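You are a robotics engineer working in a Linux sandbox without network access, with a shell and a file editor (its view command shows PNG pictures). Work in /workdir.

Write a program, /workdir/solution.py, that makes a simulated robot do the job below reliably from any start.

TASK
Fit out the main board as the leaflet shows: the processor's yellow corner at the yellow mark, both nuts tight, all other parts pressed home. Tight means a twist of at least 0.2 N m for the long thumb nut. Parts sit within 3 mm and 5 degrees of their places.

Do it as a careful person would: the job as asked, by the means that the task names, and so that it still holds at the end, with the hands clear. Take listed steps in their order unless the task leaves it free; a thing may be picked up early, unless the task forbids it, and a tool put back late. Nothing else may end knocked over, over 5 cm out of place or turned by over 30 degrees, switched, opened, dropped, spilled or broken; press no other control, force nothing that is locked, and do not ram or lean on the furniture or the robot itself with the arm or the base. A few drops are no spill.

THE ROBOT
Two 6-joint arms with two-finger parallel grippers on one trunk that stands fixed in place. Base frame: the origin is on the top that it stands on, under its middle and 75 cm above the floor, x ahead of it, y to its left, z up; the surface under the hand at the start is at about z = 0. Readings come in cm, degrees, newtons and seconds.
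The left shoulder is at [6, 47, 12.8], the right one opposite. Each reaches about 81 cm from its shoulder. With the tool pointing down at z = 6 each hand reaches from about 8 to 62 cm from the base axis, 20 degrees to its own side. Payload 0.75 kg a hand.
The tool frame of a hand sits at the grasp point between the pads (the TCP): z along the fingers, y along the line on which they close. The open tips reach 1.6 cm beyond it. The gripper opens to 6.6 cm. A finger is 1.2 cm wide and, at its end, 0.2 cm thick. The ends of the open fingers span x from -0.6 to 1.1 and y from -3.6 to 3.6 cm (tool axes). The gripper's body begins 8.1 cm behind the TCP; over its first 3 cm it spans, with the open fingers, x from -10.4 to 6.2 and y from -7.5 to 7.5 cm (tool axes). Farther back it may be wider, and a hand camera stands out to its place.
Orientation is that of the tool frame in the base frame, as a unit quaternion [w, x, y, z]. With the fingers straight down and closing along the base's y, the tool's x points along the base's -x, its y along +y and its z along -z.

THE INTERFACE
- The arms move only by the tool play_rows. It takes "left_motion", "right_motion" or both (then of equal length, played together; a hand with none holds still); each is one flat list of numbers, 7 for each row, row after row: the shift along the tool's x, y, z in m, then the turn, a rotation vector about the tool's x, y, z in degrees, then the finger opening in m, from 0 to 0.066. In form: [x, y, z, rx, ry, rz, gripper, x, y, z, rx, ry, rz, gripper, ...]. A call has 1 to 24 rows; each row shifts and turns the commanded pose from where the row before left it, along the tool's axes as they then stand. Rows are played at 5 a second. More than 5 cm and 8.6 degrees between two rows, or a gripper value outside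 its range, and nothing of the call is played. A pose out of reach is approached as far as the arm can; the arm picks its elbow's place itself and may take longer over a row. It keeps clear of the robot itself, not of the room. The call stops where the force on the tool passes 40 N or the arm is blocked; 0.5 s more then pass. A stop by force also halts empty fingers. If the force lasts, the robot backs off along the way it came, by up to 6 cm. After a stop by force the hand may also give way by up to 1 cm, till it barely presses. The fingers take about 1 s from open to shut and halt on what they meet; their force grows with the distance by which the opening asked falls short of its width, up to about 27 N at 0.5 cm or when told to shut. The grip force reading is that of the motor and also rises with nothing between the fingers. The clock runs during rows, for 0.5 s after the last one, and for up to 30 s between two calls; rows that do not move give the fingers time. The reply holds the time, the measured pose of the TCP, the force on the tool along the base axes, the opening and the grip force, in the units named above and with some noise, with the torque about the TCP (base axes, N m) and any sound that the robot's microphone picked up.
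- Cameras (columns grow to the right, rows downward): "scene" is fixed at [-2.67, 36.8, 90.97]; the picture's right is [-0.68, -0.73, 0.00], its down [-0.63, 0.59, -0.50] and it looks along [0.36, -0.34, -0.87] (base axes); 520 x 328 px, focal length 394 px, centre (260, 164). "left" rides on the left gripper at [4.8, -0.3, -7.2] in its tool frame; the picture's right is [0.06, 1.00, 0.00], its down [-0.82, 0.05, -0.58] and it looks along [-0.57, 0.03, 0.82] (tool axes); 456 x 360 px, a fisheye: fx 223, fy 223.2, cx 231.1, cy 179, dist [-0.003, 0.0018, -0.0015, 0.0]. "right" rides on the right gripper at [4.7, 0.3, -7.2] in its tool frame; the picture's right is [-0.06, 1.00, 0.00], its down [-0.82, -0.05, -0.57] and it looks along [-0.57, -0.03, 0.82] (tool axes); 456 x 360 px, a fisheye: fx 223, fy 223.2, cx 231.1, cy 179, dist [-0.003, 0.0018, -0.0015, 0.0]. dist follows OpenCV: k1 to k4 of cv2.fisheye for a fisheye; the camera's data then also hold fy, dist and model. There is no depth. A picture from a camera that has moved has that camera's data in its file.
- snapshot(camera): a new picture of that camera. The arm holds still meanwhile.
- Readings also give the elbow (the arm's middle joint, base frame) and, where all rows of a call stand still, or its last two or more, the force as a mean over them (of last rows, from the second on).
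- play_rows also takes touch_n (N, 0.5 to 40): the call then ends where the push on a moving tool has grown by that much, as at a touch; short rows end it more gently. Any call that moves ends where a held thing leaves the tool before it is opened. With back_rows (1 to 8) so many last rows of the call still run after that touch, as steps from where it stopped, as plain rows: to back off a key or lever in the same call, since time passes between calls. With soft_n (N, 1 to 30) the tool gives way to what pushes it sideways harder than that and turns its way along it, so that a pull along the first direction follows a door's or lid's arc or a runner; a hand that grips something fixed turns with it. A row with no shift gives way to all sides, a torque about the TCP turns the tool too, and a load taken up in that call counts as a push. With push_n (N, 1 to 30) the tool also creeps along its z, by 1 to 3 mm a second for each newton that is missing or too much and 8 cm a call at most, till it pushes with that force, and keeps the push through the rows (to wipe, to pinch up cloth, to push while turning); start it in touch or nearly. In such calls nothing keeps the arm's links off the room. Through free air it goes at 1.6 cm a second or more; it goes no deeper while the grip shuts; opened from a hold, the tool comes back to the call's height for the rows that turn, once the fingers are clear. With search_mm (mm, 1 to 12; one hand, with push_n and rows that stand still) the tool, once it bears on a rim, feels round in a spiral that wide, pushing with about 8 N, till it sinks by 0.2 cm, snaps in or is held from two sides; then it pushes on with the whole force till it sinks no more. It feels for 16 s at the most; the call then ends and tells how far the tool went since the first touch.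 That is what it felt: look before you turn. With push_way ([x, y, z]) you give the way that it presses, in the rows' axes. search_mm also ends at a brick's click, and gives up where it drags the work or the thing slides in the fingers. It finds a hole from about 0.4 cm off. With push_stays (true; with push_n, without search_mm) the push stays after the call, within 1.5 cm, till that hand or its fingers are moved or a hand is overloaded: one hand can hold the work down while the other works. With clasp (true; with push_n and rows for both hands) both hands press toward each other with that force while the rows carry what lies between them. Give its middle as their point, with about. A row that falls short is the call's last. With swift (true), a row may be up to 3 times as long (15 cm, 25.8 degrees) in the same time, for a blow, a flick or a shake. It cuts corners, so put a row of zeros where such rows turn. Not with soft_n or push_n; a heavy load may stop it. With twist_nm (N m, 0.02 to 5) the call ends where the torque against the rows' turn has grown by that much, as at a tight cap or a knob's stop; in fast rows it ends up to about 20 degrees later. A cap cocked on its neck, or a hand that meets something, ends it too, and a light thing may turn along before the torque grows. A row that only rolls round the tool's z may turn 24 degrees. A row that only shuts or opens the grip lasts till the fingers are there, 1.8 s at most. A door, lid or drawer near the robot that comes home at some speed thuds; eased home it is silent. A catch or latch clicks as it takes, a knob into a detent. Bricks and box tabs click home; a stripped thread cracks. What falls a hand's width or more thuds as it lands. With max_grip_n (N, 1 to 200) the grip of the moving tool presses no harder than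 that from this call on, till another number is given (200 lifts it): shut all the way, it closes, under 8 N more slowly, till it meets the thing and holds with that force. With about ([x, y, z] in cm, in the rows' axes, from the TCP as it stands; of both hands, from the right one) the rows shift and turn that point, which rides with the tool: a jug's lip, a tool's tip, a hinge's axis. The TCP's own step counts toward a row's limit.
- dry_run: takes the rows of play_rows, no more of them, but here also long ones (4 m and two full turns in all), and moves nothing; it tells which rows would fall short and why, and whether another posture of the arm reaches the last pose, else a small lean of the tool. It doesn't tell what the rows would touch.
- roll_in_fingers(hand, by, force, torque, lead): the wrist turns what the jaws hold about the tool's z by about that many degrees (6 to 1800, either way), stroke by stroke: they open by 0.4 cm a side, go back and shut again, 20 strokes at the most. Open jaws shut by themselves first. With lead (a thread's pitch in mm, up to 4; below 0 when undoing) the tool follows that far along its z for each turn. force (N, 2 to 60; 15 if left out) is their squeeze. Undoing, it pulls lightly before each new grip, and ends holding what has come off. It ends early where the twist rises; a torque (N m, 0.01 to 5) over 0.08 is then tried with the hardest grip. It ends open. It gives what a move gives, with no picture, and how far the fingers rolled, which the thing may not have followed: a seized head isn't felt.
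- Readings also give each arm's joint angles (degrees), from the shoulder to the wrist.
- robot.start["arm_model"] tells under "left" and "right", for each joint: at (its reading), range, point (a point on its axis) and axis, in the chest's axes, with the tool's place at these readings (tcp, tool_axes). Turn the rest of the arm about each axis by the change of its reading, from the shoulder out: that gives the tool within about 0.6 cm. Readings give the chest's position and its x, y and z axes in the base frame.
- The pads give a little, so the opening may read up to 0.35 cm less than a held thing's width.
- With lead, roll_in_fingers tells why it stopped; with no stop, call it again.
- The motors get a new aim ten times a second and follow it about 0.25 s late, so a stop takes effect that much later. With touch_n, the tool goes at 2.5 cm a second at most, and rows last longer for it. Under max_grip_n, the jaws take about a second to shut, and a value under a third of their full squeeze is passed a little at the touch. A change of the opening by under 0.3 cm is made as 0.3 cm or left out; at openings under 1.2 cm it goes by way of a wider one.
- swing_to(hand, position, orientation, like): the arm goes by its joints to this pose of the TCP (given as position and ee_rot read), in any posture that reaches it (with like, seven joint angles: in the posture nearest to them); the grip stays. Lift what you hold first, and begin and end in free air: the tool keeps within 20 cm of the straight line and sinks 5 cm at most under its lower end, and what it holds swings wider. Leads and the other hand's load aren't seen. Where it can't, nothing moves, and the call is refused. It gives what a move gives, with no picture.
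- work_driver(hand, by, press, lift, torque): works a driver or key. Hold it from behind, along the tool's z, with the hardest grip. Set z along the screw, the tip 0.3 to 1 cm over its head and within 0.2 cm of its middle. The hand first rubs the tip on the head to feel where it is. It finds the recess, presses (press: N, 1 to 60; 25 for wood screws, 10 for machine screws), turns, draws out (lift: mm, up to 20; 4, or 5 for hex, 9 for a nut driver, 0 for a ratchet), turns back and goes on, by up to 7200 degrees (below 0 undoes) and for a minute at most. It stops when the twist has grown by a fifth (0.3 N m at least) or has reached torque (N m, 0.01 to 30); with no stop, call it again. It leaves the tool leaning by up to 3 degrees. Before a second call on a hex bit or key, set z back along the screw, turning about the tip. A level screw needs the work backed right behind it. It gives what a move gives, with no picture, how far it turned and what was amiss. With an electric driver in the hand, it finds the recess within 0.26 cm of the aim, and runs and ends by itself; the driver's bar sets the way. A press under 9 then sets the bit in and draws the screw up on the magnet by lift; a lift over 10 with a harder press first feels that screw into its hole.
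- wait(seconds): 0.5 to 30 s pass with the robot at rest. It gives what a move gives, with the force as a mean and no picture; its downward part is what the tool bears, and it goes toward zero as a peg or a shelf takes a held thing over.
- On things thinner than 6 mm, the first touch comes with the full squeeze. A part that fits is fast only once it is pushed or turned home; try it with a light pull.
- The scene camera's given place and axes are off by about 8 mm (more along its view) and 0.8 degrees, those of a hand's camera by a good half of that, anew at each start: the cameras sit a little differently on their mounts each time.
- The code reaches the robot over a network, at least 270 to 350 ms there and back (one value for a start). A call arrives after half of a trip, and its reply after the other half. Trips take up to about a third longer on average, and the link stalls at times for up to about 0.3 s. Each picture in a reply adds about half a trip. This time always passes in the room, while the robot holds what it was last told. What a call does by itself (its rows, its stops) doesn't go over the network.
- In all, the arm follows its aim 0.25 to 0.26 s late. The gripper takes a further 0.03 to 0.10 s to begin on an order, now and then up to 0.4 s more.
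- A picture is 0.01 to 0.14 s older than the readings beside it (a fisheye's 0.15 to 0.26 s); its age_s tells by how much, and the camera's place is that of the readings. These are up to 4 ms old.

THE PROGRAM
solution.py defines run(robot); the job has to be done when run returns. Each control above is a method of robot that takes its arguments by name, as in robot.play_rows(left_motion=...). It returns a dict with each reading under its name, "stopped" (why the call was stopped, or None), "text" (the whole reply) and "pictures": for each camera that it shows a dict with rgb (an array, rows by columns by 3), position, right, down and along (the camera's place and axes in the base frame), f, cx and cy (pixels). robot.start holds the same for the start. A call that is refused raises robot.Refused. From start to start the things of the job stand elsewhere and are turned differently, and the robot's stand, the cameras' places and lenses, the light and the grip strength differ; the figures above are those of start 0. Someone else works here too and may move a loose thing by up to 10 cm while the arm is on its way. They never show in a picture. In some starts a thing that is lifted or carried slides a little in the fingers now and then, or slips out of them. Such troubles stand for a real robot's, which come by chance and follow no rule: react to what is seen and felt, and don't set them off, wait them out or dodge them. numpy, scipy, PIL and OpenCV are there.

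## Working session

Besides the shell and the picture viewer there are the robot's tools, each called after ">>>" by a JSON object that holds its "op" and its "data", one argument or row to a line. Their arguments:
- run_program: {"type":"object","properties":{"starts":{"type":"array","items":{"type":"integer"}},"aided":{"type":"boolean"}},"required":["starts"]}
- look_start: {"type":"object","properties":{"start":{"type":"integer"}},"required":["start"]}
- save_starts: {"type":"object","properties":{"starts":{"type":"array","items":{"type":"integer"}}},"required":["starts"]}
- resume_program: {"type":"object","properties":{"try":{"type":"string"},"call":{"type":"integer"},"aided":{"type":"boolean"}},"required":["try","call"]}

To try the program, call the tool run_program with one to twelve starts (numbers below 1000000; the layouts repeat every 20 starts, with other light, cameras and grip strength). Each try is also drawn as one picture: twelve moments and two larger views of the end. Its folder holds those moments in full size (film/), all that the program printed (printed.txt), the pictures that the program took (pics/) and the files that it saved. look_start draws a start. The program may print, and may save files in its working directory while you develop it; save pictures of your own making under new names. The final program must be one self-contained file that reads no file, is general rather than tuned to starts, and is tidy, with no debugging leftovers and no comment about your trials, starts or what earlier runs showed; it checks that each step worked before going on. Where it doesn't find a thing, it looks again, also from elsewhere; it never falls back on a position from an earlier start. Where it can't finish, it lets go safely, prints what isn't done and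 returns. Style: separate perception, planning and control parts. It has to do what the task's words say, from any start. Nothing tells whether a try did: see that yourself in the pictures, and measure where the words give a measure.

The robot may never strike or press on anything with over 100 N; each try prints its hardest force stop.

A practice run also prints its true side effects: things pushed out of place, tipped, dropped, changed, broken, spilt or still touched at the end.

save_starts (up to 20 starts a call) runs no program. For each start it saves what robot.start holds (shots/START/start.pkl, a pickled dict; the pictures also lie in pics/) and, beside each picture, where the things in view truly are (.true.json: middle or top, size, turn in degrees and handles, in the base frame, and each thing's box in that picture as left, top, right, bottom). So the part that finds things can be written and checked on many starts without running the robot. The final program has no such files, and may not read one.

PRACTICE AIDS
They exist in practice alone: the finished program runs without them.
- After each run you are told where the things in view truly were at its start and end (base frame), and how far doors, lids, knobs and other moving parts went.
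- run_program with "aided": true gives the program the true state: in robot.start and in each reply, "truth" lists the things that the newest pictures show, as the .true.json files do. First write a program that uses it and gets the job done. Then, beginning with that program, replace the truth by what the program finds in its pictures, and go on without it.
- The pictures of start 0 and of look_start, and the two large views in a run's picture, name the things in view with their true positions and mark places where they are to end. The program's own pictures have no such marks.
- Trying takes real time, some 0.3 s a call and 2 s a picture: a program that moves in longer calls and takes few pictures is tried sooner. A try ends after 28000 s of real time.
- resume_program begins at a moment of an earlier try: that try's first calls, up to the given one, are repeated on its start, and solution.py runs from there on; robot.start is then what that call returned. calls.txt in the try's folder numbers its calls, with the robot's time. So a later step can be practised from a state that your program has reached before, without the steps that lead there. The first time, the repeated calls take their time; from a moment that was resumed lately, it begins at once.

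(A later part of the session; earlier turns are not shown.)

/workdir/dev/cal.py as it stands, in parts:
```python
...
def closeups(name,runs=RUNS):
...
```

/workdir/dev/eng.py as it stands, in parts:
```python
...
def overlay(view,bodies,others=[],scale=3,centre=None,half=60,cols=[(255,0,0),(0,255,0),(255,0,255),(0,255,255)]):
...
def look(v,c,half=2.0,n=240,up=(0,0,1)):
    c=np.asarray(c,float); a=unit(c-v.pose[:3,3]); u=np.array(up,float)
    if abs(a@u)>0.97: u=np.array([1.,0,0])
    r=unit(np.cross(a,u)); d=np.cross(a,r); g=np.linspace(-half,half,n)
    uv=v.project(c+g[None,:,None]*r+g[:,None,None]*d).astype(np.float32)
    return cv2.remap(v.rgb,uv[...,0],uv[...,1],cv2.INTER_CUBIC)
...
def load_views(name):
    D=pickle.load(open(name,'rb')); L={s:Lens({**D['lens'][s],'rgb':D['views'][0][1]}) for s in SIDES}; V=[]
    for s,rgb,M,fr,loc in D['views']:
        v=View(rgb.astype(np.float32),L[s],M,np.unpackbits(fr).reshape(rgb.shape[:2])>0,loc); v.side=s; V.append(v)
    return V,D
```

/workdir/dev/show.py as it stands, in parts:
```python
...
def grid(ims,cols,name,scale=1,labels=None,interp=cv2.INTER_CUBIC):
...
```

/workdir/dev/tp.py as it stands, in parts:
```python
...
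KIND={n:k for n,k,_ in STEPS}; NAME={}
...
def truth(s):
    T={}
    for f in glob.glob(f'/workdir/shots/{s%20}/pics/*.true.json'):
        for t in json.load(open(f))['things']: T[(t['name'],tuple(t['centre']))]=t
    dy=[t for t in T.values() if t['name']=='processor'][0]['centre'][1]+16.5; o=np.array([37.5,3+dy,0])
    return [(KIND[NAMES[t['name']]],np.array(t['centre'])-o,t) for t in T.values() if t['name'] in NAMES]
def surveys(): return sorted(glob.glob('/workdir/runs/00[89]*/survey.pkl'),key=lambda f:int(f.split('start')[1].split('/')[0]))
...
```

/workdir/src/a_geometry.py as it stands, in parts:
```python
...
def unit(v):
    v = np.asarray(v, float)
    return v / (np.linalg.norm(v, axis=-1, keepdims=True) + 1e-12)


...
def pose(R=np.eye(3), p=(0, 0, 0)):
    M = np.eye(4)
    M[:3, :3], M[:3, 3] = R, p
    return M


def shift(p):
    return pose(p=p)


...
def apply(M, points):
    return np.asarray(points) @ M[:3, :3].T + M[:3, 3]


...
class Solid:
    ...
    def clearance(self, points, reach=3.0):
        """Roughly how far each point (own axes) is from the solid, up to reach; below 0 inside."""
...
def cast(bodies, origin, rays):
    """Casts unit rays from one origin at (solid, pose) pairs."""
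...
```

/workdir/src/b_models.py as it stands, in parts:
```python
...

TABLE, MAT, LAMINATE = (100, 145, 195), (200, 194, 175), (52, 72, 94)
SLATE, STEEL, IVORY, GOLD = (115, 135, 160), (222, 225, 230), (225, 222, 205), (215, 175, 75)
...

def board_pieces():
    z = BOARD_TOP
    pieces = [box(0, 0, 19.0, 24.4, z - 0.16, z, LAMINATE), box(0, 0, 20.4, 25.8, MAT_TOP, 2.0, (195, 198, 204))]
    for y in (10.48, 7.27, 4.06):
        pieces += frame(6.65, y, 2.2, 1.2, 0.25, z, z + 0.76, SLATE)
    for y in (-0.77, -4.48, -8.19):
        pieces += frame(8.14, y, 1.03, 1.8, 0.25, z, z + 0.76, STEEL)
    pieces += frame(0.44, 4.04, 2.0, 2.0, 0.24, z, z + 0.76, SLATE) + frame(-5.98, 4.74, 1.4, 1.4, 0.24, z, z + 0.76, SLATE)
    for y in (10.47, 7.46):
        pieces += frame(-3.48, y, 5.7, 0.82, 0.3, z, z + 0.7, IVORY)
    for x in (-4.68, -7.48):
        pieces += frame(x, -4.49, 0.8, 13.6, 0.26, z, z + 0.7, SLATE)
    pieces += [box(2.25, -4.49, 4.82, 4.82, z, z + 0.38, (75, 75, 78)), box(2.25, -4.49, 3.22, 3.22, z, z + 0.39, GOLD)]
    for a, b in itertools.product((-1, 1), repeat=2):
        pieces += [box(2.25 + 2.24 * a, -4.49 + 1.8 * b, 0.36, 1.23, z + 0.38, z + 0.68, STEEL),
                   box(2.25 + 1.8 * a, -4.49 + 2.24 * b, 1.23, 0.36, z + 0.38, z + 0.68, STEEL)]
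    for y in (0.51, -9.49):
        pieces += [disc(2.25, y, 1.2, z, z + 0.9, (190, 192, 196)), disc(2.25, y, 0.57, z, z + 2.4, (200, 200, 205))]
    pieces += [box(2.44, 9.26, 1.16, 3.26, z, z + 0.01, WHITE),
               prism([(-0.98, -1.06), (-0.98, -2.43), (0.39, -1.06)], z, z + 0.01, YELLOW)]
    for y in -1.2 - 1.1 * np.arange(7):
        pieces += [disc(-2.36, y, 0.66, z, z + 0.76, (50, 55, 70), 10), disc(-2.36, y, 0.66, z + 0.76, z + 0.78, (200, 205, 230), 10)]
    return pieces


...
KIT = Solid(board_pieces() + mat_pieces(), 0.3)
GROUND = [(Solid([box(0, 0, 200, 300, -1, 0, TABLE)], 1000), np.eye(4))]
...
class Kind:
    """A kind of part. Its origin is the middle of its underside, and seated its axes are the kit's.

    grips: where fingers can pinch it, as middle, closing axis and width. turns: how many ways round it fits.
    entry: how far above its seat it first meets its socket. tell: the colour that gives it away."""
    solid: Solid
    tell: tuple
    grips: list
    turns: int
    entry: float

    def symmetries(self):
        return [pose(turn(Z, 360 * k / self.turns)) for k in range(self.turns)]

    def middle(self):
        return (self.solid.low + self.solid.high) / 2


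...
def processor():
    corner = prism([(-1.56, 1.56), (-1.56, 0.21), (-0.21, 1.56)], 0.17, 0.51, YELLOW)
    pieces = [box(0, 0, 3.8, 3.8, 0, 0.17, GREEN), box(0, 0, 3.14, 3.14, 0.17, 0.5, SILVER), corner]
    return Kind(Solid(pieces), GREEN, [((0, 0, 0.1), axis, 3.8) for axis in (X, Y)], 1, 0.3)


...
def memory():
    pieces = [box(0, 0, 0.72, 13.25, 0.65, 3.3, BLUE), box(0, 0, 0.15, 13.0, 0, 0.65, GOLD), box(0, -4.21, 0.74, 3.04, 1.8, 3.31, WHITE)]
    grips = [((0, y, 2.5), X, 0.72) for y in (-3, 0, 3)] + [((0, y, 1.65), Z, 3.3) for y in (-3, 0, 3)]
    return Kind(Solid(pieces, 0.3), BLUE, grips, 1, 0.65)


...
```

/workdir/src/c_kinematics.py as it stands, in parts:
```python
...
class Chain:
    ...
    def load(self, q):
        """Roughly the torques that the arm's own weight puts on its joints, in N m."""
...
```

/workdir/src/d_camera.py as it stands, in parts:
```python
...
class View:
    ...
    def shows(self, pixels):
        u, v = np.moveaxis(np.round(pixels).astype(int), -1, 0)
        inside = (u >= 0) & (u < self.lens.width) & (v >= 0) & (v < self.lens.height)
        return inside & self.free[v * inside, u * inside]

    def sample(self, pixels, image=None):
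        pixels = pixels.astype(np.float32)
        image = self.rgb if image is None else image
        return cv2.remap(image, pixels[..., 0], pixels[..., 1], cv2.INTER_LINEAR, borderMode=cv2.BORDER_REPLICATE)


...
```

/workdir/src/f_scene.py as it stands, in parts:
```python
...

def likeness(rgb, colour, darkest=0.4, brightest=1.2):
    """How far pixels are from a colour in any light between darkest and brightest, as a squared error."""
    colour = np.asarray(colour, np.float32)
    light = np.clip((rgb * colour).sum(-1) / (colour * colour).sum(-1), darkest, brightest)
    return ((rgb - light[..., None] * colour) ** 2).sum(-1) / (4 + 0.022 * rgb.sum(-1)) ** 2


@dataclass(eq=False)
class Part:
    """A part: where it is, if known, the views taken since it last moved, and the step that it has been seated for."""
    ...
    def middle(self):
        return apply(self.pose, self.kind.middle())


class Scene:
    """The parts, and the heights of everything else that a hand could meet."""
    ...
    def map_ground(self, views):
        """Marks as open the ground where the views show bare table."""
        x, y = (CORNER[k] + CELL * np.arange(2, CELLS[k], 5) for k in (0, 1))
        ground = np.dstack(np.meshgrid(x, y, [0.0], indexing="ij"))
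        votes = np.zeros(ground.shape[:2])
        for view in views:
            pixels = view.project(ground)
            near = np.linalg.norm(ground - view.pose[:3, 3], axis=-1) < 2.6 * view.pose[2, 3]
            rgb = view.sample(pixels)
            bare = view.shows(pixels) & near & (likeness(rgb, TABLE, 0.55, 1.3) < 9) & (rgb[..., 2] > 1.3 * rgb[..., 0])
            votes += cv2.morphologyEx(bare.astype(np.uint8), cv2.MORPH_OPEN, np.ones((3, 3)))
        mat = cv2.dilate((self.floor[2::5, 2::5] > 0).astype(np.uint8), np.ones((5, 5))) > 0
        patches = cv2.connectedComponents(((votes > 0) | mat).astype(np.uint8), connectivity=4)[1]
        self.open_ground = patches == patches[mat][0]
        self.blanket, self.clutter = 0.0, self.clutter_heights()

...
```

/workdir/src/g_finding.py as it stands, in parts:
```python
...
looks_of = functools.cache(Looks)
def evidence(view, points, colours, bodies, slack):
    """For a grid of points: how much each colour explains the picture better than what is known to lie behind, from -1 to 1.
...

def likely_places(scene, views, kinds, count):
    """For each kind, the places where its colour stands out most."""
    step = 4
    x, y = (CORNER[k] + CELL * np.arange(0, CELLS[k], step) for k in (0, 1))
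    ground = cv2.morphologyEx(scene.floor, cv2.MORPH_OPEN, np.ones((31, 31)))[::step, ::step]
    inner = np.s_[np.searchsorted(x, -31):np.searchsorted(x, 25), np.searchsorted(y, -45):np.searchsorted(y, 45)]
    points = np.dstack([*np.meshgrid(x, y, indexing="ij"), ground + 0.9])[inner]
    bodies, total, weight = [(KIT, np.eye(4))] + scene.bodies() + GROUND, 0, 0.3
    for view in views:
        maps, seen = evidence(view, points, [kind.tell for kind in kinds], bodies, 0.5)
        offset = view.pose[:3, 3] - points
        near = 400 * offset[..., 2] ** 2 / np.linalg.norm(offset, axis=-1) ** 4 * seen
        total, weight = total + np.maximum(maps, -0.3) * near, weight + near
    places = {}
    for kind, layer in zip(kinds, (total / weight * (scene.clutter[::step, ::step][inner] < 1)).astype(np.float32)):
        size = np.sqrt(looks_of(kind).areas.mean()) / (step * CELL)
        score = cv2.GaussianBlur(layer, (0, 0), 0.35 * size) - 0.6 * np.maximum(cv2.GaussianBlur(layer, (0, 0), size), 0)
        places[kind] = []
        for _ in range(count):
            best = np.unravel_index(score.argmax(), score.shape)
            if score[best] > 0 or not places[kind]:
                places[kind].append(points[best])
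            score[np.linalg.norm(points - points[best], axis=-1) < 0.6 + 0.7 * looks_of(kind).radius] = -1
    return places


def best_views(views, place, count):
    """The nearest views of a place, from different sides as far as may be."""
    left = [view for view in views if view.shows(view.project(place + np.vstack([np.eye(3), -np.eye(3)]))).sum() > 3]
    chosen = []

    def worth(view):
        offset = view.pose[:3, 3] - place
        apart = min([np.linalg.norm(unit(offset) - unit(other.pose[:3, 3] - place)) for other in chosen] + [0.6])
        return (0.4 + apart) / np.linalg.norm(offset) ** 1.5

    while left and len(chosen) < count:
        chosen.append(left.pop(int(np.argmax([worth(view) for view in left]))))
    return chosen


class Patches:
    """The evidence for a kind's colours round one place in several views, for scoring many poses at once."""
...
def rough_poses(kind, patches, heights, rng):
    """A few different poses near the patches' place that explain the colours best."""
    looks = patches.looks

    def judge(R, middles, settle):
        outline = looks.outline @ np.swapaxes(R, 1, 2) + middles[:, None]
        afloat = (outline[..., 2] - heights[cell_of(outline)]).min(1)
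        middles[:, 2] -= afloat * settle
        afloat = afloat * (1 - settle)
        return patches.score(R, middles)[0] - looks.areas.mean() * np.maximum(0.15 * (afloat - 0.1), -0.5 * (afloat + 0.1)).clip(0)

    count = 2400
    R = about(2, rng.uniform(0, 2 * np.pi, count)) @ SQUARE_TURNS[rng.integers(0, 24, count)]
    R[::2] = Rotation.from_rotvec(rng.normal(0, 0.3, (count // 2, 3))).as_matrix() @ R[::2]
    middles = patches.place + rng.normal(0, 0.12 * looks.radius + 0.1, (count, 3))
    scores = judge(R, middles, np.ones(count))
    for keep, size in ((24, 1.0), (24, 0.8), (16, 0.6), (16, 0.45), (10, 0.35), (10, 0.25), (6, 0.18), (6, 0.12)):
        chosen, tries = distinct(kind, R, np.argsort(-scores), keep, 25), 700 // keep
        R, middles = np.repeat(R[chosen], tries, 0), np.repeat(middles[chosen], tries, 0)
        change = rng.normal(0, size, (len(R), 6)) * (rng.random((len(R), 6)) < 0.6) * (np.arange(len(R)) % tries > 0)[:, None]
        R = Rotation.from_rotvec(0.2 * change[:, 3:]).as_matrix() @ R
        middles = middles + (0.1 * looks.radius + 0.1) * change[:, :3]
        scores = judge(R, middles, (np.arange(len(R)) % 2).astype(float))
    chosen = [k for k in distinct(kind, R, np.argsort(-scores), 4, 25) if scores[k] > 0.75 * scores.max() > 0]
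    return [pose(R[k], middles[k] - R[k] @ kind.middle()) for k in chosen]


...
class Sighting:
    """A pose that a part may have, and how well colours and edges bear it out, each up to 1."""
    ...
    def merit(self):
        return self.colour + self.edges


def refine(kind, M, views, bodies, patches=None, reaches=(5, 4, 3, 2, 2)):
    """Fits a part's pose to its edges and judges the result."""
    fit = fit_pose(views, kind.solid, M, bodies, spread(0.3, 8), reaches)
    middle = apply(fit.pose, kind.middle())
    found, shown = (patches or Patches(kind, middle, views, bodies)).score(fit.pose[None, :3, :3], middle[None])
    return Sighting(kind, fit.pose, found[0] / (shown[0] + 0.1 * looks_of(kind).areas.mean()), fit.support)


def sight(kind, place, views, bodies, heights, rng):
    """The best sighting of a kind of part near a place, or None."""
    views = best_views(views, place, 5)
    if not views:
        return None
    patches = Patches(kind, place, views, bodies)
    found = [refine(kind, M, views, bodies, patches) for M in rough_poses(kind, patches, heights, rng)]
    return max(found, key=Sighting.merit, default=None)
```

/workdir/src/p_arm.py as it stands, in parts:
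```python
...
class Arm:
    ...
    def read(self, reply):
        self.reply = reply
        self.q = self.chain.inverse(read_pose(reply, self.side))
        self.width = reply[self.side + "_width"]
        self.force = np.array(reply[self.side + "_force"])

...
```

```bash
cd /workdir; cat > dev/tc.py <<'E'
from tp import *
import collections
PX=collections.defaultdict(list); ims=[]; out={}
for f in surveys():
    s=int(f.split('start')[1].split('/')[0])
    if s==17: continue
    V,D=load_views(f); S=Scene(); T=truth(s); rng=np.random.default_rng(0); B=[(KIT,np.eye(4))]+GROUND; H=cv2.erode(S.floor,np.ones((3,3)))
    if not any(NAME[k]=='white plug' for k,_,_ in T):
        S.map_ground(V); T.append((KIND['white plug'],likely_places(S,V,[KIND['white plug']],1)[KIND['white plug']][0],None))
    bodies=[]
    for k,c,t in T:
        g=sight(k,c,V,B,H,rng)
        if k is MEMORY: g=refine(k,shift(c-k.middle()),best_views(V,c,5),B)
        if g is None: print(s,NAME[k],'none'); continue
        bodies.append((k,g))
    out[s]=[(NAME[k],g.pose) for k,g in bodies]
    for v in V:
        rays=v.lens.grid[::2,::2].reshape(-1,3)@v.pose[:3,:3].T; h=cast([(k.solid,g.pose) for k,g in bodies]+B,v.pose[:3,3],rays); sh=v.free[::2,::2].shape
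        ident=(h.body*1e6+h.colour@[1,256,65536.]/20).reshape(sh).astype(np.float32); inner=((cv2.dilate(ident,np.ones((3,3)))==cv2.erode(ident,np.ones((3,3))))&v.free[::2,::2]).ravel()&(h.depth<32); rgb=v.rgb[::2,::2].reshape(-1,3)
        for b in np.unique(h.body[inner]):
            if b<len(bodies) and bodies[b][1].edges<0.35: continue
            for c in np.unique(h.colour[inner&(h.body==b)],axis=0):
                m=inner&(h.body==b)&(h.colour==c).all(1); nm=NAME[bodies[b][0]] if b<len(bodies) else 'kit'
                PX[(nm,tuple(c.astype(int).tolist()))].append(np.c_[rgb[m],h.normal[m,2],np.full(m.sum(),s)][::max(1,m.sum()//150)])
pickle.dump(({k:np.vstack(v) for k,v in PX.items()},out),open('px.pkl','wb'))
E
cd dev; time python3 tc.py; cat > t9.py <<'E'
from tp import *
PX,_=pickle.load(open('px.pkl','rb'))
for k,a in sorted(PX.items()):
    if len(a)<60: continue
    top=a[a[:,3]>0.7,:3]; side=a[a[:,3]<0.4,:3]; c=np.array(k[1]); f=lambda x:np.median(x,0).round().astype(int).tolist() if len(x) else '-'
    l=(a[:,:3]@c)/(c@c)
    print(k[0][:9].ljust(9),str(k[1]).ljust(16),len(a),'top',f(top),'side',f(side),'light',np.percentile(l,[5,50,95]).round(2),'d2',np.percentile(likeness(a[:,:3],c),[50,85]).round(1))
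E
python3 t9.py
```

```text
0 processor none
0 beeper none
0 yellow plug none
0 yellow plug none
3 yellow plug none
12 processor none
18 yellow plug none
beeper    (66, 66, 69)     1103 top [73, 76, 76] side [48, 50, 51] light [0.64 1.06 1.63] d2 [0.1 6.1]
chipset c (170, 130, 50)   3448 top [146, 117, 58] side [118, 91, 40] light [0.41 0.82 1.58] d2 [ 3.2 18.7]
fan       (66, 66, 69)     6945 top [49, 51, 50] side [48, 49, 47] light [0.27 0.73 1.4 ] d2 [0.3 2.8]
fan       (240, 240, 238)  581 top [252, 245, 247] side - light [0.93 1.02 1.18] d2 [0.1 0.2]
green car (65, 160, 85)    6169 top [77, 165, 103] side [49, 89, 55] light [0.54 1.04 1.47] d2 [1.8 7.6]
green car (66, 66, 69)     335 top [72, 77, 78] side [41, 41, 38] light [0.59 1.11 1.87] d2 [0.3 5.4]
green car (180, 182, 188)  929 top [172, 183, 184] side [103, 104, 93] light [0.26 0.77 1.38] d2 [ 0.6 10.5]
green car (215, 175, 75)   117 top [199, 173, 88] side - light [0.79 0.96 1.8 ] d2 [ 1.7 47.6]
heat sink (180, 182, 188)  6940 top [127, 131, 134] side [128, 129, 122] light [0.3  0.7  1.18] d2 [0.2 1.3]
heat sink (222, 225, 230)  1962 top [194, 199, 200] side [180, 181, 173] light [0.57 0.88 1.08] d2 [0.  0.2]
kit       (52, 72, 94)     22749 top [75, 89, 101] side - light [0.84 1.19 2.5 ] d2 [ 3.7 40.7]
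kit       (66, 66, 69)     1317 top [58, 61, 65] side [43, 44, 44] light [0.33 0.71 1.32] d2 [0.1 1.5]
kit       (75, 75, 78)     4287 top [79, 82, 83] side [53, 57, 57] light [0.87 1.07 1.81] d2 [ 0.1 17. ]
kit       (95, 98, 104)    13930 top [106, 111, 115] side [51, 54, 55] light [0.33 0.98 1.58] d2 [0.1 3.2]
kit       (100, 145, 195)  26182 top [124, 160, 193] side - light [0.66 1.06 1.52] d2 [ 2.8 16.9]
kit       (115, 135, 160)  11589 top [148, 160, 169] side [70, 80, 87] light [0.3  0.82 1.5 ] d2 [ 1.7 10.8]
kit       (190, 192, 196)  545 top [176, 180, 182] side [50, 60, 67] light [0.23 0.39 1.25] d2 [ 3.2 42. ]
kit       (195, 198, 204)  19808 top [137, 140, 136] side [121, 121, 113] light [0.43 0.67 1.06] d2 [0.2 0.6]
kit       (200, 194, 175)  26142 top [204, 198, 178] side [142, 141, 130] light [0.76 1.02 1.19] d2 [0. 0.]
kit       (200, 200, 205)  373 top [167, 174, 174] side [169, 172, 172] light [0.56 0.85 1.29] d2 [0.1 0.2]
kit       (200, 205, 230)  273 top [222, 226, 238] side - light [0.71 1.07 1.28] d2 [0.7 2. ]
kit       (215, 175, 75)   9693 top [202, 170, 82] side - light [0.84 0.96 1.5 ] d2 [ 0.7 27.5]
kit       (222, 225, 230)  2531 top [184, 189, 192] side [69, 74, 77] light [0.15 0.51 1.08] d2 [ 0.1 78.9]
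kit       (225, 222, 205)  6368 top [221, 219, 211] side [138, 137, 127] light [0.4  0.83 1.18] d2 [0.1 0.6]
kit       (235, 220, 95)   10071 top [228, 218, 107] side - light [0.54 1.   1.16] d2 [1.8 6.2]
kit       (240, 210, 80)   238 top [254, 237, 101] side - light [0.99 1.09 1.26] d2 [1.5 8.3]
kit       (240, 240, 238)  2681 top [206, 206, 206] side - light [0.56 0.86 1.16] d2 [0.  0.1]
memory mo (70, 110, 215)   9897 top [98, 147, 230] side [50, 68, 108] light [0.4  0.73 1.3 ] d2 [ 4.  12.2]
memory mo (240, 240, 238)  1719 top [254, 253, 253] side [175, 174, 164] light [0.65 0.96 1.17] d2 [0.1 0.5]
nut       (205, 165, 65)   6882 top [216, 185, 92] side [155, 123, 51] light [0.64 0.94 1.5 ] d2 [ 1.3 24.5]
orange mo (66, 66, 69)     208 top [74, 72, 71] side [63, 61, 58] light [0.79 1.08 1.58] d2 [0.2 2.8]
orange mo (240, 140, 65)   2205 top [251, 161, 85] side [162, 86, 35] light [0.59 1.07 1.19] d2 [1.2 8.4]
processor (180, 182, 188)  3780 top [186, 191, 192] side - light [0.79 1.04 1.45] d2 [0.1 3.9]
purple mo (66, 66, 69)     201 top [70, 73, 76] side [62, 62, 62] light [0.82 1.08 1.51] d2 [0.1 2.6]
purple mo (150, 90, 205)   2126 top [152, 108, 206] side [82, 55, 112] light [0.49 1.   1.22] d2 [1.1 2.6]
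red card  (66, 66, 69)     725 top [85, 88, 88] side [42, 42, 40] light [0.67 1.27 1.71] d2 [ 1.  15.8]
red card  (180, 182, 188)  1750 top [180, 183, 185] side [116, 76, 73] light [0.3  0.92 1.49] d2 [ 1.3 19.8]
red card  (215, 65, 60)    8054 top [211, 84, 80] side [128, 51, 46] light [0.55 1.01 1.29] d2 [ 5.  16.9]
red card  (215, 175, 75)   242 top [195, 167, 86] side - light [0.64 0.93 1.47] d2 [ 1.7 37.2]
teal modu (60, 185, 175)   1970 top [67, 183, 179] side [34, 102, 100] light [0.47 0.98 1.17] d2 [0.4 2. ]
teal modu (66, 66, 69)     154 top [62, 65, 66] side [43, 46, 45] light [0.69 0.95 1.28] d2 [0.2 0.6]
white plu (180, 182, 188)  67 top [189, 196, 196] side - light [0.72 1.05 1.59] d2 [ 0.1 20.3]
white plu (240, 240, 238)  1938 top [260, 258, 256] side [179, 180, 172] light [0.71 1.05 1.23] d2 [0.1 0.3]
yellow pl (180, 182, 188)  131 top [193, 195, 194] side [177, 178, 175] light [0.63 1.05 1.58] d2 [ 0.2 16.6]
yellow pl (240, 210, 80)   3700 top [260, 235, 96] side [178, 150, 40] light [0.67 1.09 1.24] d2 [1.9 5.6]
real	0m44.360s
user	0m43.278s
sys	0m1.056s
```

```bash
cd /workdir; python3 - <<'E'
s=open('src/f_scene.py').read()
i=s.index('def likeness'); j=s.index('@dataclass(eq=False)\nclass Part')
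s=s[:i]+'''class Tints:
    """Pixels as brightness and two hues, ready to be compared with colours."""

    def __init__(self, rgb):
        self.level, self.a, self.b = np.moveaxis(rgb @ OPPONENT.T.astype(np.float32), -1, 0)
        clipped = np.maximum(rgb.max(-1) - 225, 0)
        self.weight = (2.5 + 0.01 * self.level + 0.075 * np.hypot(self.a, self.b) + 0.1 * clipped) ** -2

    def unlike(self, colour, darkest=0.4):
        """Squared error of each pixel against a colour, in any light from darkest on and with some sheen."""
        level, a, b = np.moveaxis(np.asarray(colour, np.float32) @ OPPONENT.T.astype(np.float32), -1, 0)
        light = (level * self.level / 400 + (a * self.a + b * self.b) * self.weight) / (level ** 2 / 400 + (a * a + b * b) * self.weight)
        light = np.clip(light, darkest, 1.2)
        sheen = self.level - light * level
        return (sheen / np.where(sheen > 0, 22, 10)) ** 2 + ((self.a - light * a) ** 2 + (self.b - light * b) ** 2) * self.weight


'''+s[j:]
s=s.replace("(likeness(rgb, TABLE, 0.55, 1.3) < 9) & (rgb[..., 2] > 1.3 * rgb[..., 0])","(Tints(view.sample(pixels)).unlike(TABLE, 0.55) < 9)").replace("            rgb = view.sample(pixels)\n","")
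open('src/f_scene.py','w').write(s)
s=open('src/g_finding.py').read()
i=s.index('    rgb = view.sample(pixels)'); j=s.index('def likely_places')
s=s[:i]+'''    tints, (n, m) = Tints(view.sample(pixels)), points.shape[:2]
    hits = cast(bodies, eye, unit(points - eye).reshape(-1, 3))
    behind = np.pad(hits.colour.reshape(n, m, 3).astype(np.float32), ((1, 1), (1, 1), (0, 0)), "edge")
    usual = [tints.unlike(behind[i:i + n, j:j + m]) for i, j in ((1, 1), (0, 0), (0, 2), (2, 0), (2, 2))]
    printed = np.where((behind[1:-1, 1:-1] == LAMINATE).all(-1), tints.unlike(WHITE, 0.45), 99)
    usual = np.minimum(np.min(usual + [printed], axis=0), 10)
    seen = view.shows(pixels) & (hits.depth.reshape(n, m) > np.linalg.norm(points - eye, axis=-1) - slack)
    return np.array([(usual - np.minimum(tints.unlike(colour), 11)) / 10 * seen for colour in colours]), seen


'''+s[j:]
open('src/g_finding.py','w').write(s)
s=open('src/b_models.py').read()
i=s.index('TABLE, MAT, LAMINATE'); j=s.index('def board_pieces')
s=s[:i]+'''TABLE, MAT, LAMINATE = (122, 160, 195), (200, 194, 175), (68, 84, 98)
SLATE, STEEL, IVORY, GOLD = (140, 154, 167), (205, 209, 211), (222, 220, 210), (205, 172, 80)
GREY, BLACK, WHITE, SILVER = (105, 110, 114), (66, 68, 69), (240, 240, 238), (180, 185, 187)
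YELLOW, BRASS, BRONZE, ORANGE = (248, 215, 72), (205, 168, 75), (155, 122, 56), (245, 145, 65)
RED, GREEN, TEAL, BLUE, PURPLE = (208, 80, 75), (75, 158, 95), (64, 183, 179), (92, 136, 215), (150, 103, 205)


'''+s[j:]
s=s.replace("2.0, (195, 198, 204))]","2.0, (160, 163, 160))]").replace("(235, 220, 95)","(228, 218, 107)")
open('src/b_models.py','w').write(s)
E
cd dev; cat > t9.py <<'E'
from tp import *
PX,_=pickle.load(open('px.pkl','rb'))
C=dict(TABLE=TABLE,MAT=MAT,LAM=LAMINATE,GREY=GREY,BLACK=BLACK,WHITE=WHITE,SILV=SILVER,YEL=YELLOW,BRASS=BRASS,BRONZ=BRONZE,ORA=ORANGE,RED=RED,GREEN=GREEN,TEAL=TEAL,BLUE=BLUE,PURP=PURPLE)
for k,a in sorted(PX.items()):
    if len(a)<1000 or (k[0]=='kit' and len(a)<13000): continue
    t=Tints(a[:,:3].astype(np.float32)); r={n:np.percentile(t.unlike(c),[25,50,85]) for n,c in C.items()}
    print(k[0][:9].ljust(9),str(k[1]).ljust(16),' '.join(f'{n} {v[0]:.0f}/{v[1]:.0f}/{v[2]:.0f}' for n,v in sorted(r.items(),key=lambda x:x[1][1]) if v[0]<11))
E
python3 t9.py; python3 tp.py 0 12
```

```text
beeper    (66, 66, 69)     BLACK 0/0/2 GREY 0/1/2 SILV 0/1/5 WHITE 3/8/20 LAM 7/9/15
chipset c (170, 130, 50)   BRONZ 1/3/12 BRASS 1/3/12 YEL 3/5/15 ORA 6/9/24
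fan       (66, 66, 69)     BLACK 0/1/3 GREY 1/2/7 SILV 3/9/22 LAM 8/13/21 MAT 10/16/36
green car (65, 160, 85)    GREEN 0/1/4
heat sink (180, 182, 188)  SILV 0/1/8 WHITE 2/3/8 GREY 1/4/14 BLACK 3/8/22 MAT 7/16/25
heat sink (222, 225, 230)  SILV 0/1/3 WHITE 1/2/4 GREY 4/10/24
kit       (52, 72, 94)     LAM 0/1/11 TABLE 1/3/19 GREY 6/11/18 SILV 8/14/21
kit       (95, 98, 104)    GREY 0/0/2 SILV 1/2/9 BLACK 1/2/6 WHITE 4/6/27 LAM 7/10/16
kit       (100, 145, 195)  TABLE 0/1/33 BLUE 8/12/88
kit       (195, 198, 204)  WHITE 0/1/3 SILV 1/2/6 GREY 5/8/14 BLACK 4/9/22 MAT 7/10/14
kit       (200, 194, 175)  MAT 0/0/1 WHITE 11/12/14
memory mo (70, 110, 215)   BLUE 0/1/4 TABLE 8/15/26
memory mo (240, 240, 238)  WHITE 1/2/6 MAT 2/6/14 SILV 5/8/13
nut       (205, 165, 65)   BRASS 0/1/13 BRONZ 1/1/21 YEL 2/2/18 ORA 10/14/39
orange mo (240, 140, 65)   ORA 0/1/5 BRASS 8/11/19
processor (180, 182, 188)  SILV 0/0/5 WHITE 1/2/3 GREY 5/8/30
purple mo (150, 90, 205)   PURP 0/0/1
red card  (180, 182, 188)  SILV 1/3/35 WHITE 2/4/30 GREY 5/20/47
red card  (215, 65, 60)    RED 0/0/3
teal modu (60, 185, 175)   TEAL 0/0/1
white plu (240, 240, 238)  WHITE 0/1/3 SILV 4/7/11 MAT 7/10/17
yellow pl (240, 210, 80)   YEL 0/1/8 BRASS 3/5/9
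0 places 1.5
   processor  (14,30) 0.85 0.13 | (14,30) 0.84 0.12 | (10,31) 0.72 0.28 | (14,28) 0.81 0.25 0.8
   beeper     (5,-36) 0.81 0.20 | (6,-35) 0.81 0.26 | (5,-36) 0.77 0.22 | (6,-37) 0.68 0.33 0.7
   chipset co *(17,7) 0.41 0.45 d0.52 | (5,-17) 0.25 0.21 | (3,-23) 0.28 0.19 | (5,-17) 0.25 0.24 0.7
   teal modul *(16,17) 0.58 0.38 d0.03 | *(16,17) 0.48 0.37 d0.76 0.4
   purple mod *(10,24) 0.57 0.62 d0.10 0.2
   orange mod *(-3,30) 0.49 0.88 d0.07 | (17,8) 0.11 0.31 0.4
   white plug (6,-37) 0.52 0.27 | (-4,-19) 0.59 0.18 | (-19,28) 0.56 0.66 | (11,-28) 0.66 0.28 0.7
   yellow plu (5,-16) 0.34 0.23 | (17,8) 0.33 0.20 | (3,-23) 0.46 0.26 | (5,-16) 0.29 0.20 0.7
   heat sink  *(10,-25) 0.60 0.76 d0.05 | (-0,-42) 0.66 0.07 | (-4,-44) 0.77 0.12 | *(10,-24) 0.33 0.28 d0.53 0.9
   nut        (16,8) 0.38 0.24 | *(5,-16) 0.51 0.66 d0.04 | *(3,-23) 0.53 0.77 d0.07 | *(5,-16) 0.47 0.60 d0.03 0.9
   fan        *(7,-36) 0.50 0.82 d0.09 | (10,-25) 0.41 0.45 | (-26,38) 0.84 0.30 | (-25,-46) 0.73 0.39 0.7
   memory mod *(-14,-25) 0.53 0.81 d0.11 | *(-10,-25) 0.38 0.77 d0.09 0.3
   red card   *(3,24) 0.61 0.72 d0.02 | *(3,24) 0.48 0.27 d0.49 | *(3,24) 0.57 0.72 d0.02 0.5
   green card *(12,30) 0.74 0.56 d0.16 | *(12,30) 0.74 0.57 d0.14 | *(12,30) 0.76 0.62 d0.09 | *(12,30) 0.73 0.57 d0.15 1.0
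12 places 0.5
   processor  (-0,37) 0.73 0.42 | (4,37) 0.71 0.34 | (2,37) 0.72 0.36 | (-0,37) 0.80 0.40 0.8
   beeper     (-0,-33) 0.75 0.22 | (0,-35) 0.73 0.22 | (3,-33) 0.64 0.19 | (1,-35) 0.72 0.18 0.8
   chipset co (5,-17) 0.37 0.22 | *(16,18) 0.39 0.53 d0.30 | (3,-22) 0.26 0.16 | (4,-17) 0.31 0.19 0.7
   teal modul *(2,16) 0.53 0.80 d0.05 0.2
   purple mod *(14,32) 0.66 0.78 d0.10 | *(14,32) 0.62 0.83 d0.09 0.3
   orange mod *(2,30) 0.38 0.84 d0.08 | (16,18) 0.09 0.24 0.4
   white plug (-4,-20) 0.59 0.26 | (1,-33) 0.52 0.24 | (-14,29) 0.43 0.56 | (12,-33) 0.62 0.19 0.7
   yellow plu (5,-17) 0.46 0.19 | (2,-23) 0.46 0.21 | *(-20,27) 0.45 0.85 d0.06 | (16,18) 0.27 0.25 0.7
   heat sink  *(14,-31) 0.49 0.40 d0.26 | (14,-32) 0.32 0.28 | *(15,-31) 0.56 0.21 d0.90 | (-2,-43) 0.79 0.11 0.8
   nut        *(5,-18) 0.63 0.61 d0.07 | *(3,-23) 0.63 0.74 d0.06 | (16,18) 0.30 0.19 | *(5,-18) 0.63 0.64 d0.06 0.8
   fan        *(1,-34) 0.46 0.74 d0.07 | (15,-30) 0.21 0.39 | (14,-30) 0.23 0.39 | (3,41) 0.09 0.21 0.7
   memory mod *(-14,-25) 0.43 0.57 d0.34 | (-14,-26) 0.43 0.41 0.4
   red card   *(13,26) 0.66 0.84 d0.07 | *(13,26) 0.66 0.83 d0.07 | *(13,26) 0.70 0.82 d0.07 0.5
   green card *(2,37) 0.66 0.59 d0.09 | *(2,37) 0.68 0.60 d0.09 | (2,39) 0.55 0.24 | (0,39) 0.35 0.21 0.8
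```

```bash
cd /workdir; python3 - <<'E'
s=open('src/g_finding.py').read()
i=s.index('def likely_places'); j=s.index('def best_views')
s=s[:i]+'''class Chart:
    """Where, seen from above, the telltale colours of some kinds stand out in a set of views."""

    STEP = 4

    def __init__(self, scene, views, kinds):
        x, y = (CORNER[k] + CELL * np.arange(CELLS[k]) for k in (0, 1))
        inner = np.s_[np.searchsorted(x, -31):np.searchsorted(x, 25):self.STEP, np.searchsorted(y, -45):np.searchsorted(y, 45):self.STEP]
        ground = cv2.morphologyEx(scene.floor, cv2.MORPH_OPEN, np.ones((31, 31)))
        self.points = np.dstack([*np.meshgrid(x[inner[0]], y[inner[1]], indexing="ij"), ground[inner] + 0.9])
        bodies, total, weight = [(KIT, np.eye(4))] + scene.bodies() + GROUND, 0, 0.3
        for view in views:
            maps, seen = evidence(view, self.points, [kind.tell for kind in kinds], bodies, 0.5)
            offset = view.pose[:3, 3] - self.points
            near = 400 * offset[..., 2] ** 2 / np.linalg.norm(offset, axis=-1) ** 4 * seen
            total, weight = total + np.maximum(maps, -0.3) * near, weight + near
        self.layers = dict(zip(kinds, (total / weight * (scene.clutter[inner] < 0.5)).astype(np.float32)))

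    def places(self, kind, bodies, count):
        """The likeliest places for a kind, leaving out what the bodies account for."""
        layer, radius = self.layers[kind].copy(), looks_of(kind).radius
        for solid, M in bodies:
            gap = solid.clearance(apply(inv(M), self.points.reshape(-1, 3))).reshape(layer.shape)
            layer[gap < 0.7] = 0
        size = np.sqrt(looks_of(kind).areas.mean()) / (self.STEP * CELL)
        score = cv2.GaussianBlur(layer, (0, 0), 0.35 * size) - 0.6 * np.maximum(cv2.GaussianBlur(layer, (0, 0), size), 0)
        while count and score.max() > 0:
            place, count = self.points[np.unravel_index(score.argmax(), score.shape)], count - 1
            score[np.linalg.norm(self.points - place, axis=-1) < 0.6 + 0.7 * radius] = -1
            yield place


'''+s[j:]
s=s.replace("np.argsort(-scores), 4, 25) if scores[k] > 0.75","np.argsort(-scores), 6, 25) if scores[k] > 0.7")
s=s.replace('''        return self.colour + self.edges
''','''        return self.edges + 0.7 * min(self.colour, 0.6) + 0.3 * self.colour

    def sure(self):
        return self.edges > 0.5 and self.colour > 0.3
''')
i=s.index('def sight(')
s=s[:i]+'''def sight(kind, place, views, bodies, heights, rng):
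    """The best sighting of a kind of part near a place, or None."""
    views = best_views(views, place, 5)
    if not views:
        return None
    patches = Patches(kind, place, views, bodies)
    found = [refine(kind, M, views, bodies, patches) for M in rough_poses(kind, patches, heights, rng)]
    found = [refine(kind, s.pose, views, bodies, patches, (4, 3, 2, 2)) for s in sorted(found, key=Sighting.merit)[-3:]]
    return max(found, key=Sighting.merit, default=None)


def overlaps(sighting, bodies):
    inner = 0.8 * (sighting.kind.solid.points - sighting.kind.middle()) + sighting.kind.middle()
    return any((solid.clearance(apply(inv(M) @ sighting.pose, inner)) < 0).mean() > 0.15 for solid, M in bodies)


def find_parts(scene, views, rng):
    """Places every part whose pose is not known and that the views show; big ones first, as they hide others."""
    missing = sorted((part for part in scene.parts if part.pose is None), key=lambda part: -looks_of(part.kind).areas.mean())
    chart = Chart(scene, views, list({part.kind: None for part in missing}))
    for part in missing:
        known, best = scene.bodies(), None
        heights = cv2.erode(scene.heights(), np.ones((3, 3)))
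        for place in itertools.chain(np.array(part.kind.packed), chart.places(part.kind, known, 5)):
            found = sight(part.kind, place, views, [(KIT, np.eye(4))] + known + GROUND, heights, rng)
            if found and not overlaps(found, known) and (best is None or found.merit() > best.merit()):
                best = found
            if best and best.sure():
                break
        if best and best.merit() > 0.6:
            part.pose, part.views, part.sighting = best.pose, list(views), best
'''
open('src/g_finding.py','w').write(s)
s=open('src/b_models.py').read()
s=s.replace("    entry: float\n","    entry: float\n    packed: list = field(default_factory=list)\n").replace("tell: the colour that gives it away.","tell: the colour that gives it away.\n    packed: the places in the kit that are made for it.")
s=s.replace("for axis in (X, Y)], 1, 0.3)","for axis in (X, Y)], 1, 0.3, [(-3.9, -19.5, 1.9)])").replace("BLUE, grips, 1, 0.65)","BLUE, grips, 1, 0.65, [(x, -25, 2.6) for x in (-9.5, -14.1)])")
open('src/b_models.py','w').write(s)
E
cd dev; cat > tf.py <<'E'
from tp import *
ims=[]; lab=[]; res={}
for f in surveys():
    s=int(f.split('start')[1].split('/')[0])
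    if s==17 or (len(sys.argv)>1 and str(s) not in sys.argv[1:]): continue
    V,D=load_views(f); S=Scene(); S.map_ground(V); T=truth(s); t=time.time(); find_parts(S,V,np.random.default_rng(0)); out=[]
    res[s]=[p.pose for p in S.parts]
    for p in S.parts:
        if p.pose is None: out.append(NAME[p.kind]+' MISSING'); continue
        m=p.middle(); g=p.sighting; d=min([np.linalg.norm(m-c) for kk,c,_ in T if kk is p.kind]+[99])
        if not g.sure() or 0.2<d<99:
            out.append(f"{NAME[p.kind][:8]} {g.colour:.2f} {g.edges:.2f} d{d:.2f}")
            for v in best_views(V,m,2): ims.append(overlay(v,[(p.kind.solid,p.pose)],[(KIT,np.eye(4))]+GROUND,3 if p.kind.solid.radius<5 else 2,m,30 if p.kind.solid.radius<5 else 45)); lab.append(f'{s} {NAME[p.kind][:8]}')
    print(s,round(time.time()-t),' | '.join(out))
pickle.dump(res,open('found.pkl','wb'))
grid(ims[:60],10,'a',labels=lab)
E
python3 tf.py
```

```text
0 9 beeper 0.22 0.63 d0.05 | chipset  0.47 0.40 d0.27 | teal mod 0.46 0.37 d0.76 | yellow p 0.14 0.77 d0.09 | yellow plug MISSING
1 8 chipset  0.55 0.43 d0.38 | heat sin 0.61 0.54 d0.30 | memory m 0.36 0.79 d0.21
3 7 chipset  0.25 0.64 d0.08 | white pl 0.80 0.23 d99.00 | yellow plug MISSING | green ca 0.26 0.43 d0.88
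4 8 beeper 0.23 0.82 d0.04 | chipset  0.57 0.48 d0.26
7 7 beeper 0.24 0.66 d0.10 | chipset  0.33 0.56 d0.20 | teal mod 0.60 0.47 d0.11
9 7 
12 7 beeper 0.27 0.83 d0.03 | chipset  0.37 0.50 d0.35 | memory m 0.47 0.66 d0.23
14 7 beeper 0.20 0.84 d0.11 | chipset  0.55 0.50 d0.26 | green card MISSING
18 8 chipset  0.62 0.47 d0.20 | yellow p 0.05 0.69 d0.10 | green ca 0.27 0.50 d0.10
```

View /workdir/v/a.png

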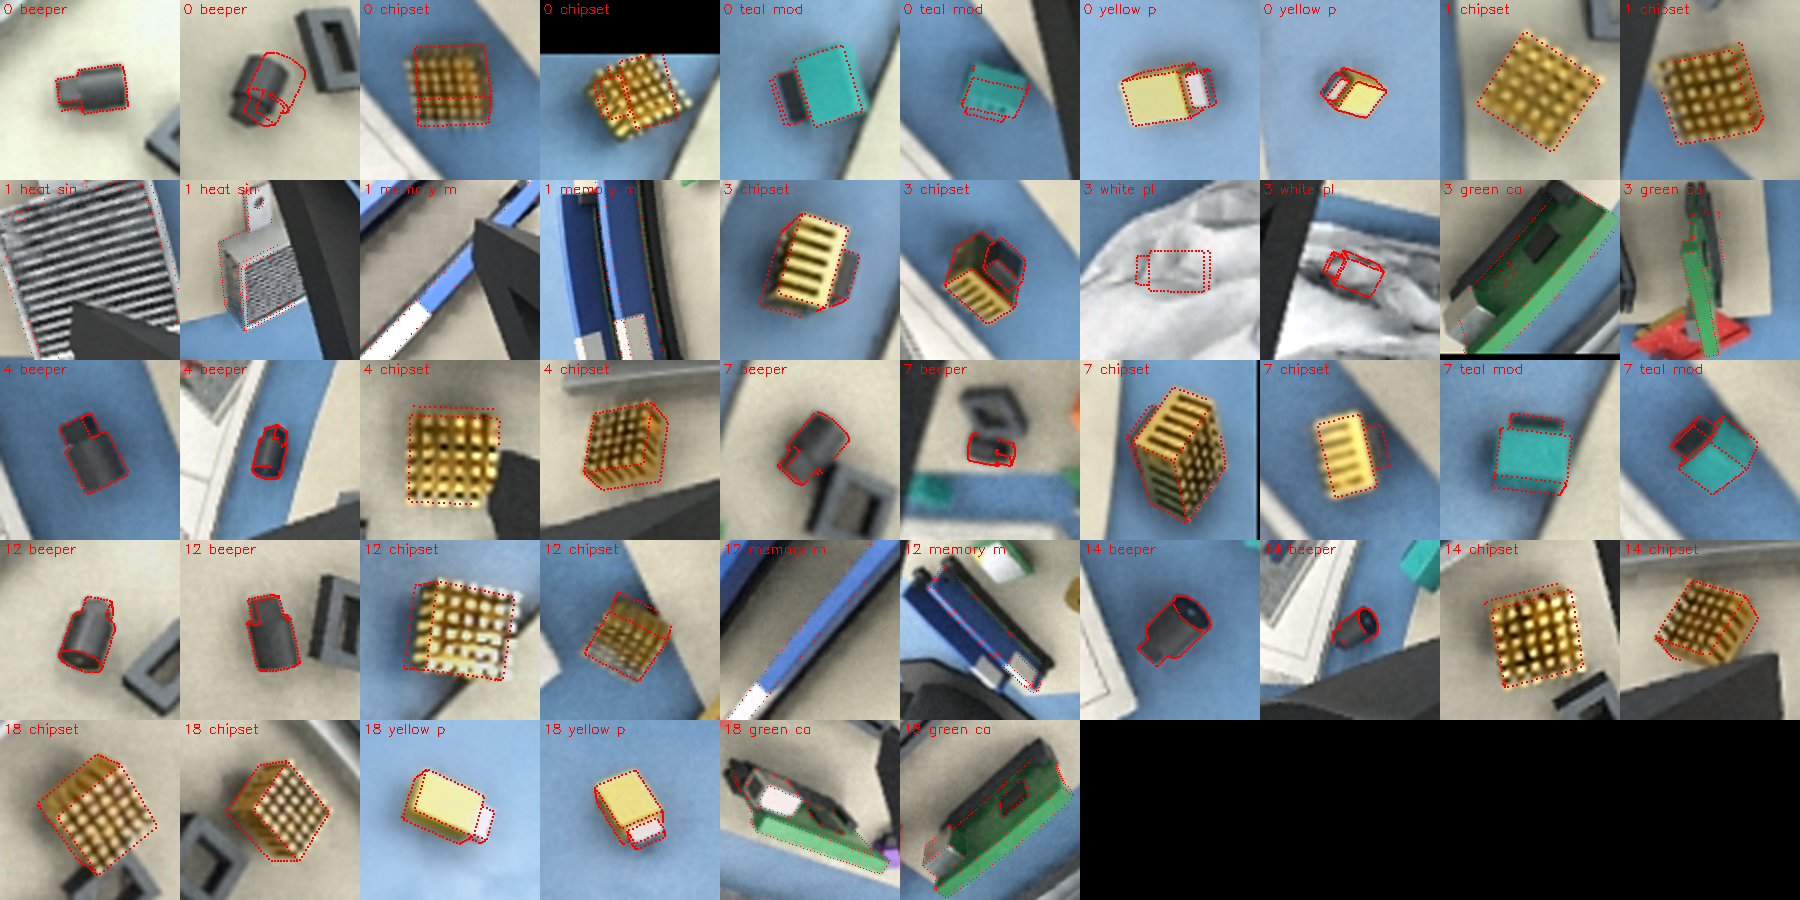

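```bash
cd /workdir/dev; cat > t9.py <<'E'
from cal import *
res=pickle.load(open('partobs.pkl','rb')); ims=[]
for name in ('chipset cooler',):
    for vs,c,t,V in closeups(name)[:2]: ims+=[look(v,c,2.2,280) for v in vs[:3]]
for name in ('heat sink',):
    for vs,c,t,V in closeups(name)[:1]: ims+=[look(v,c,6,280) for v in vs[:4]]
for name in ('processor fan',):
    for vs,c,t,V in closeups(name)[:1]: ims+=[look(v,c,4.2,280) for v in vs[:2]]
for name in ('blue memory module',):
    for vs,c,t,V in closeups(name)[:2]: ims+=[look(v,c,7.5,280) for v in vs[:3]]
grid(ims,6,'a')
E
python3 t9.py
```

```text
(no output)
```

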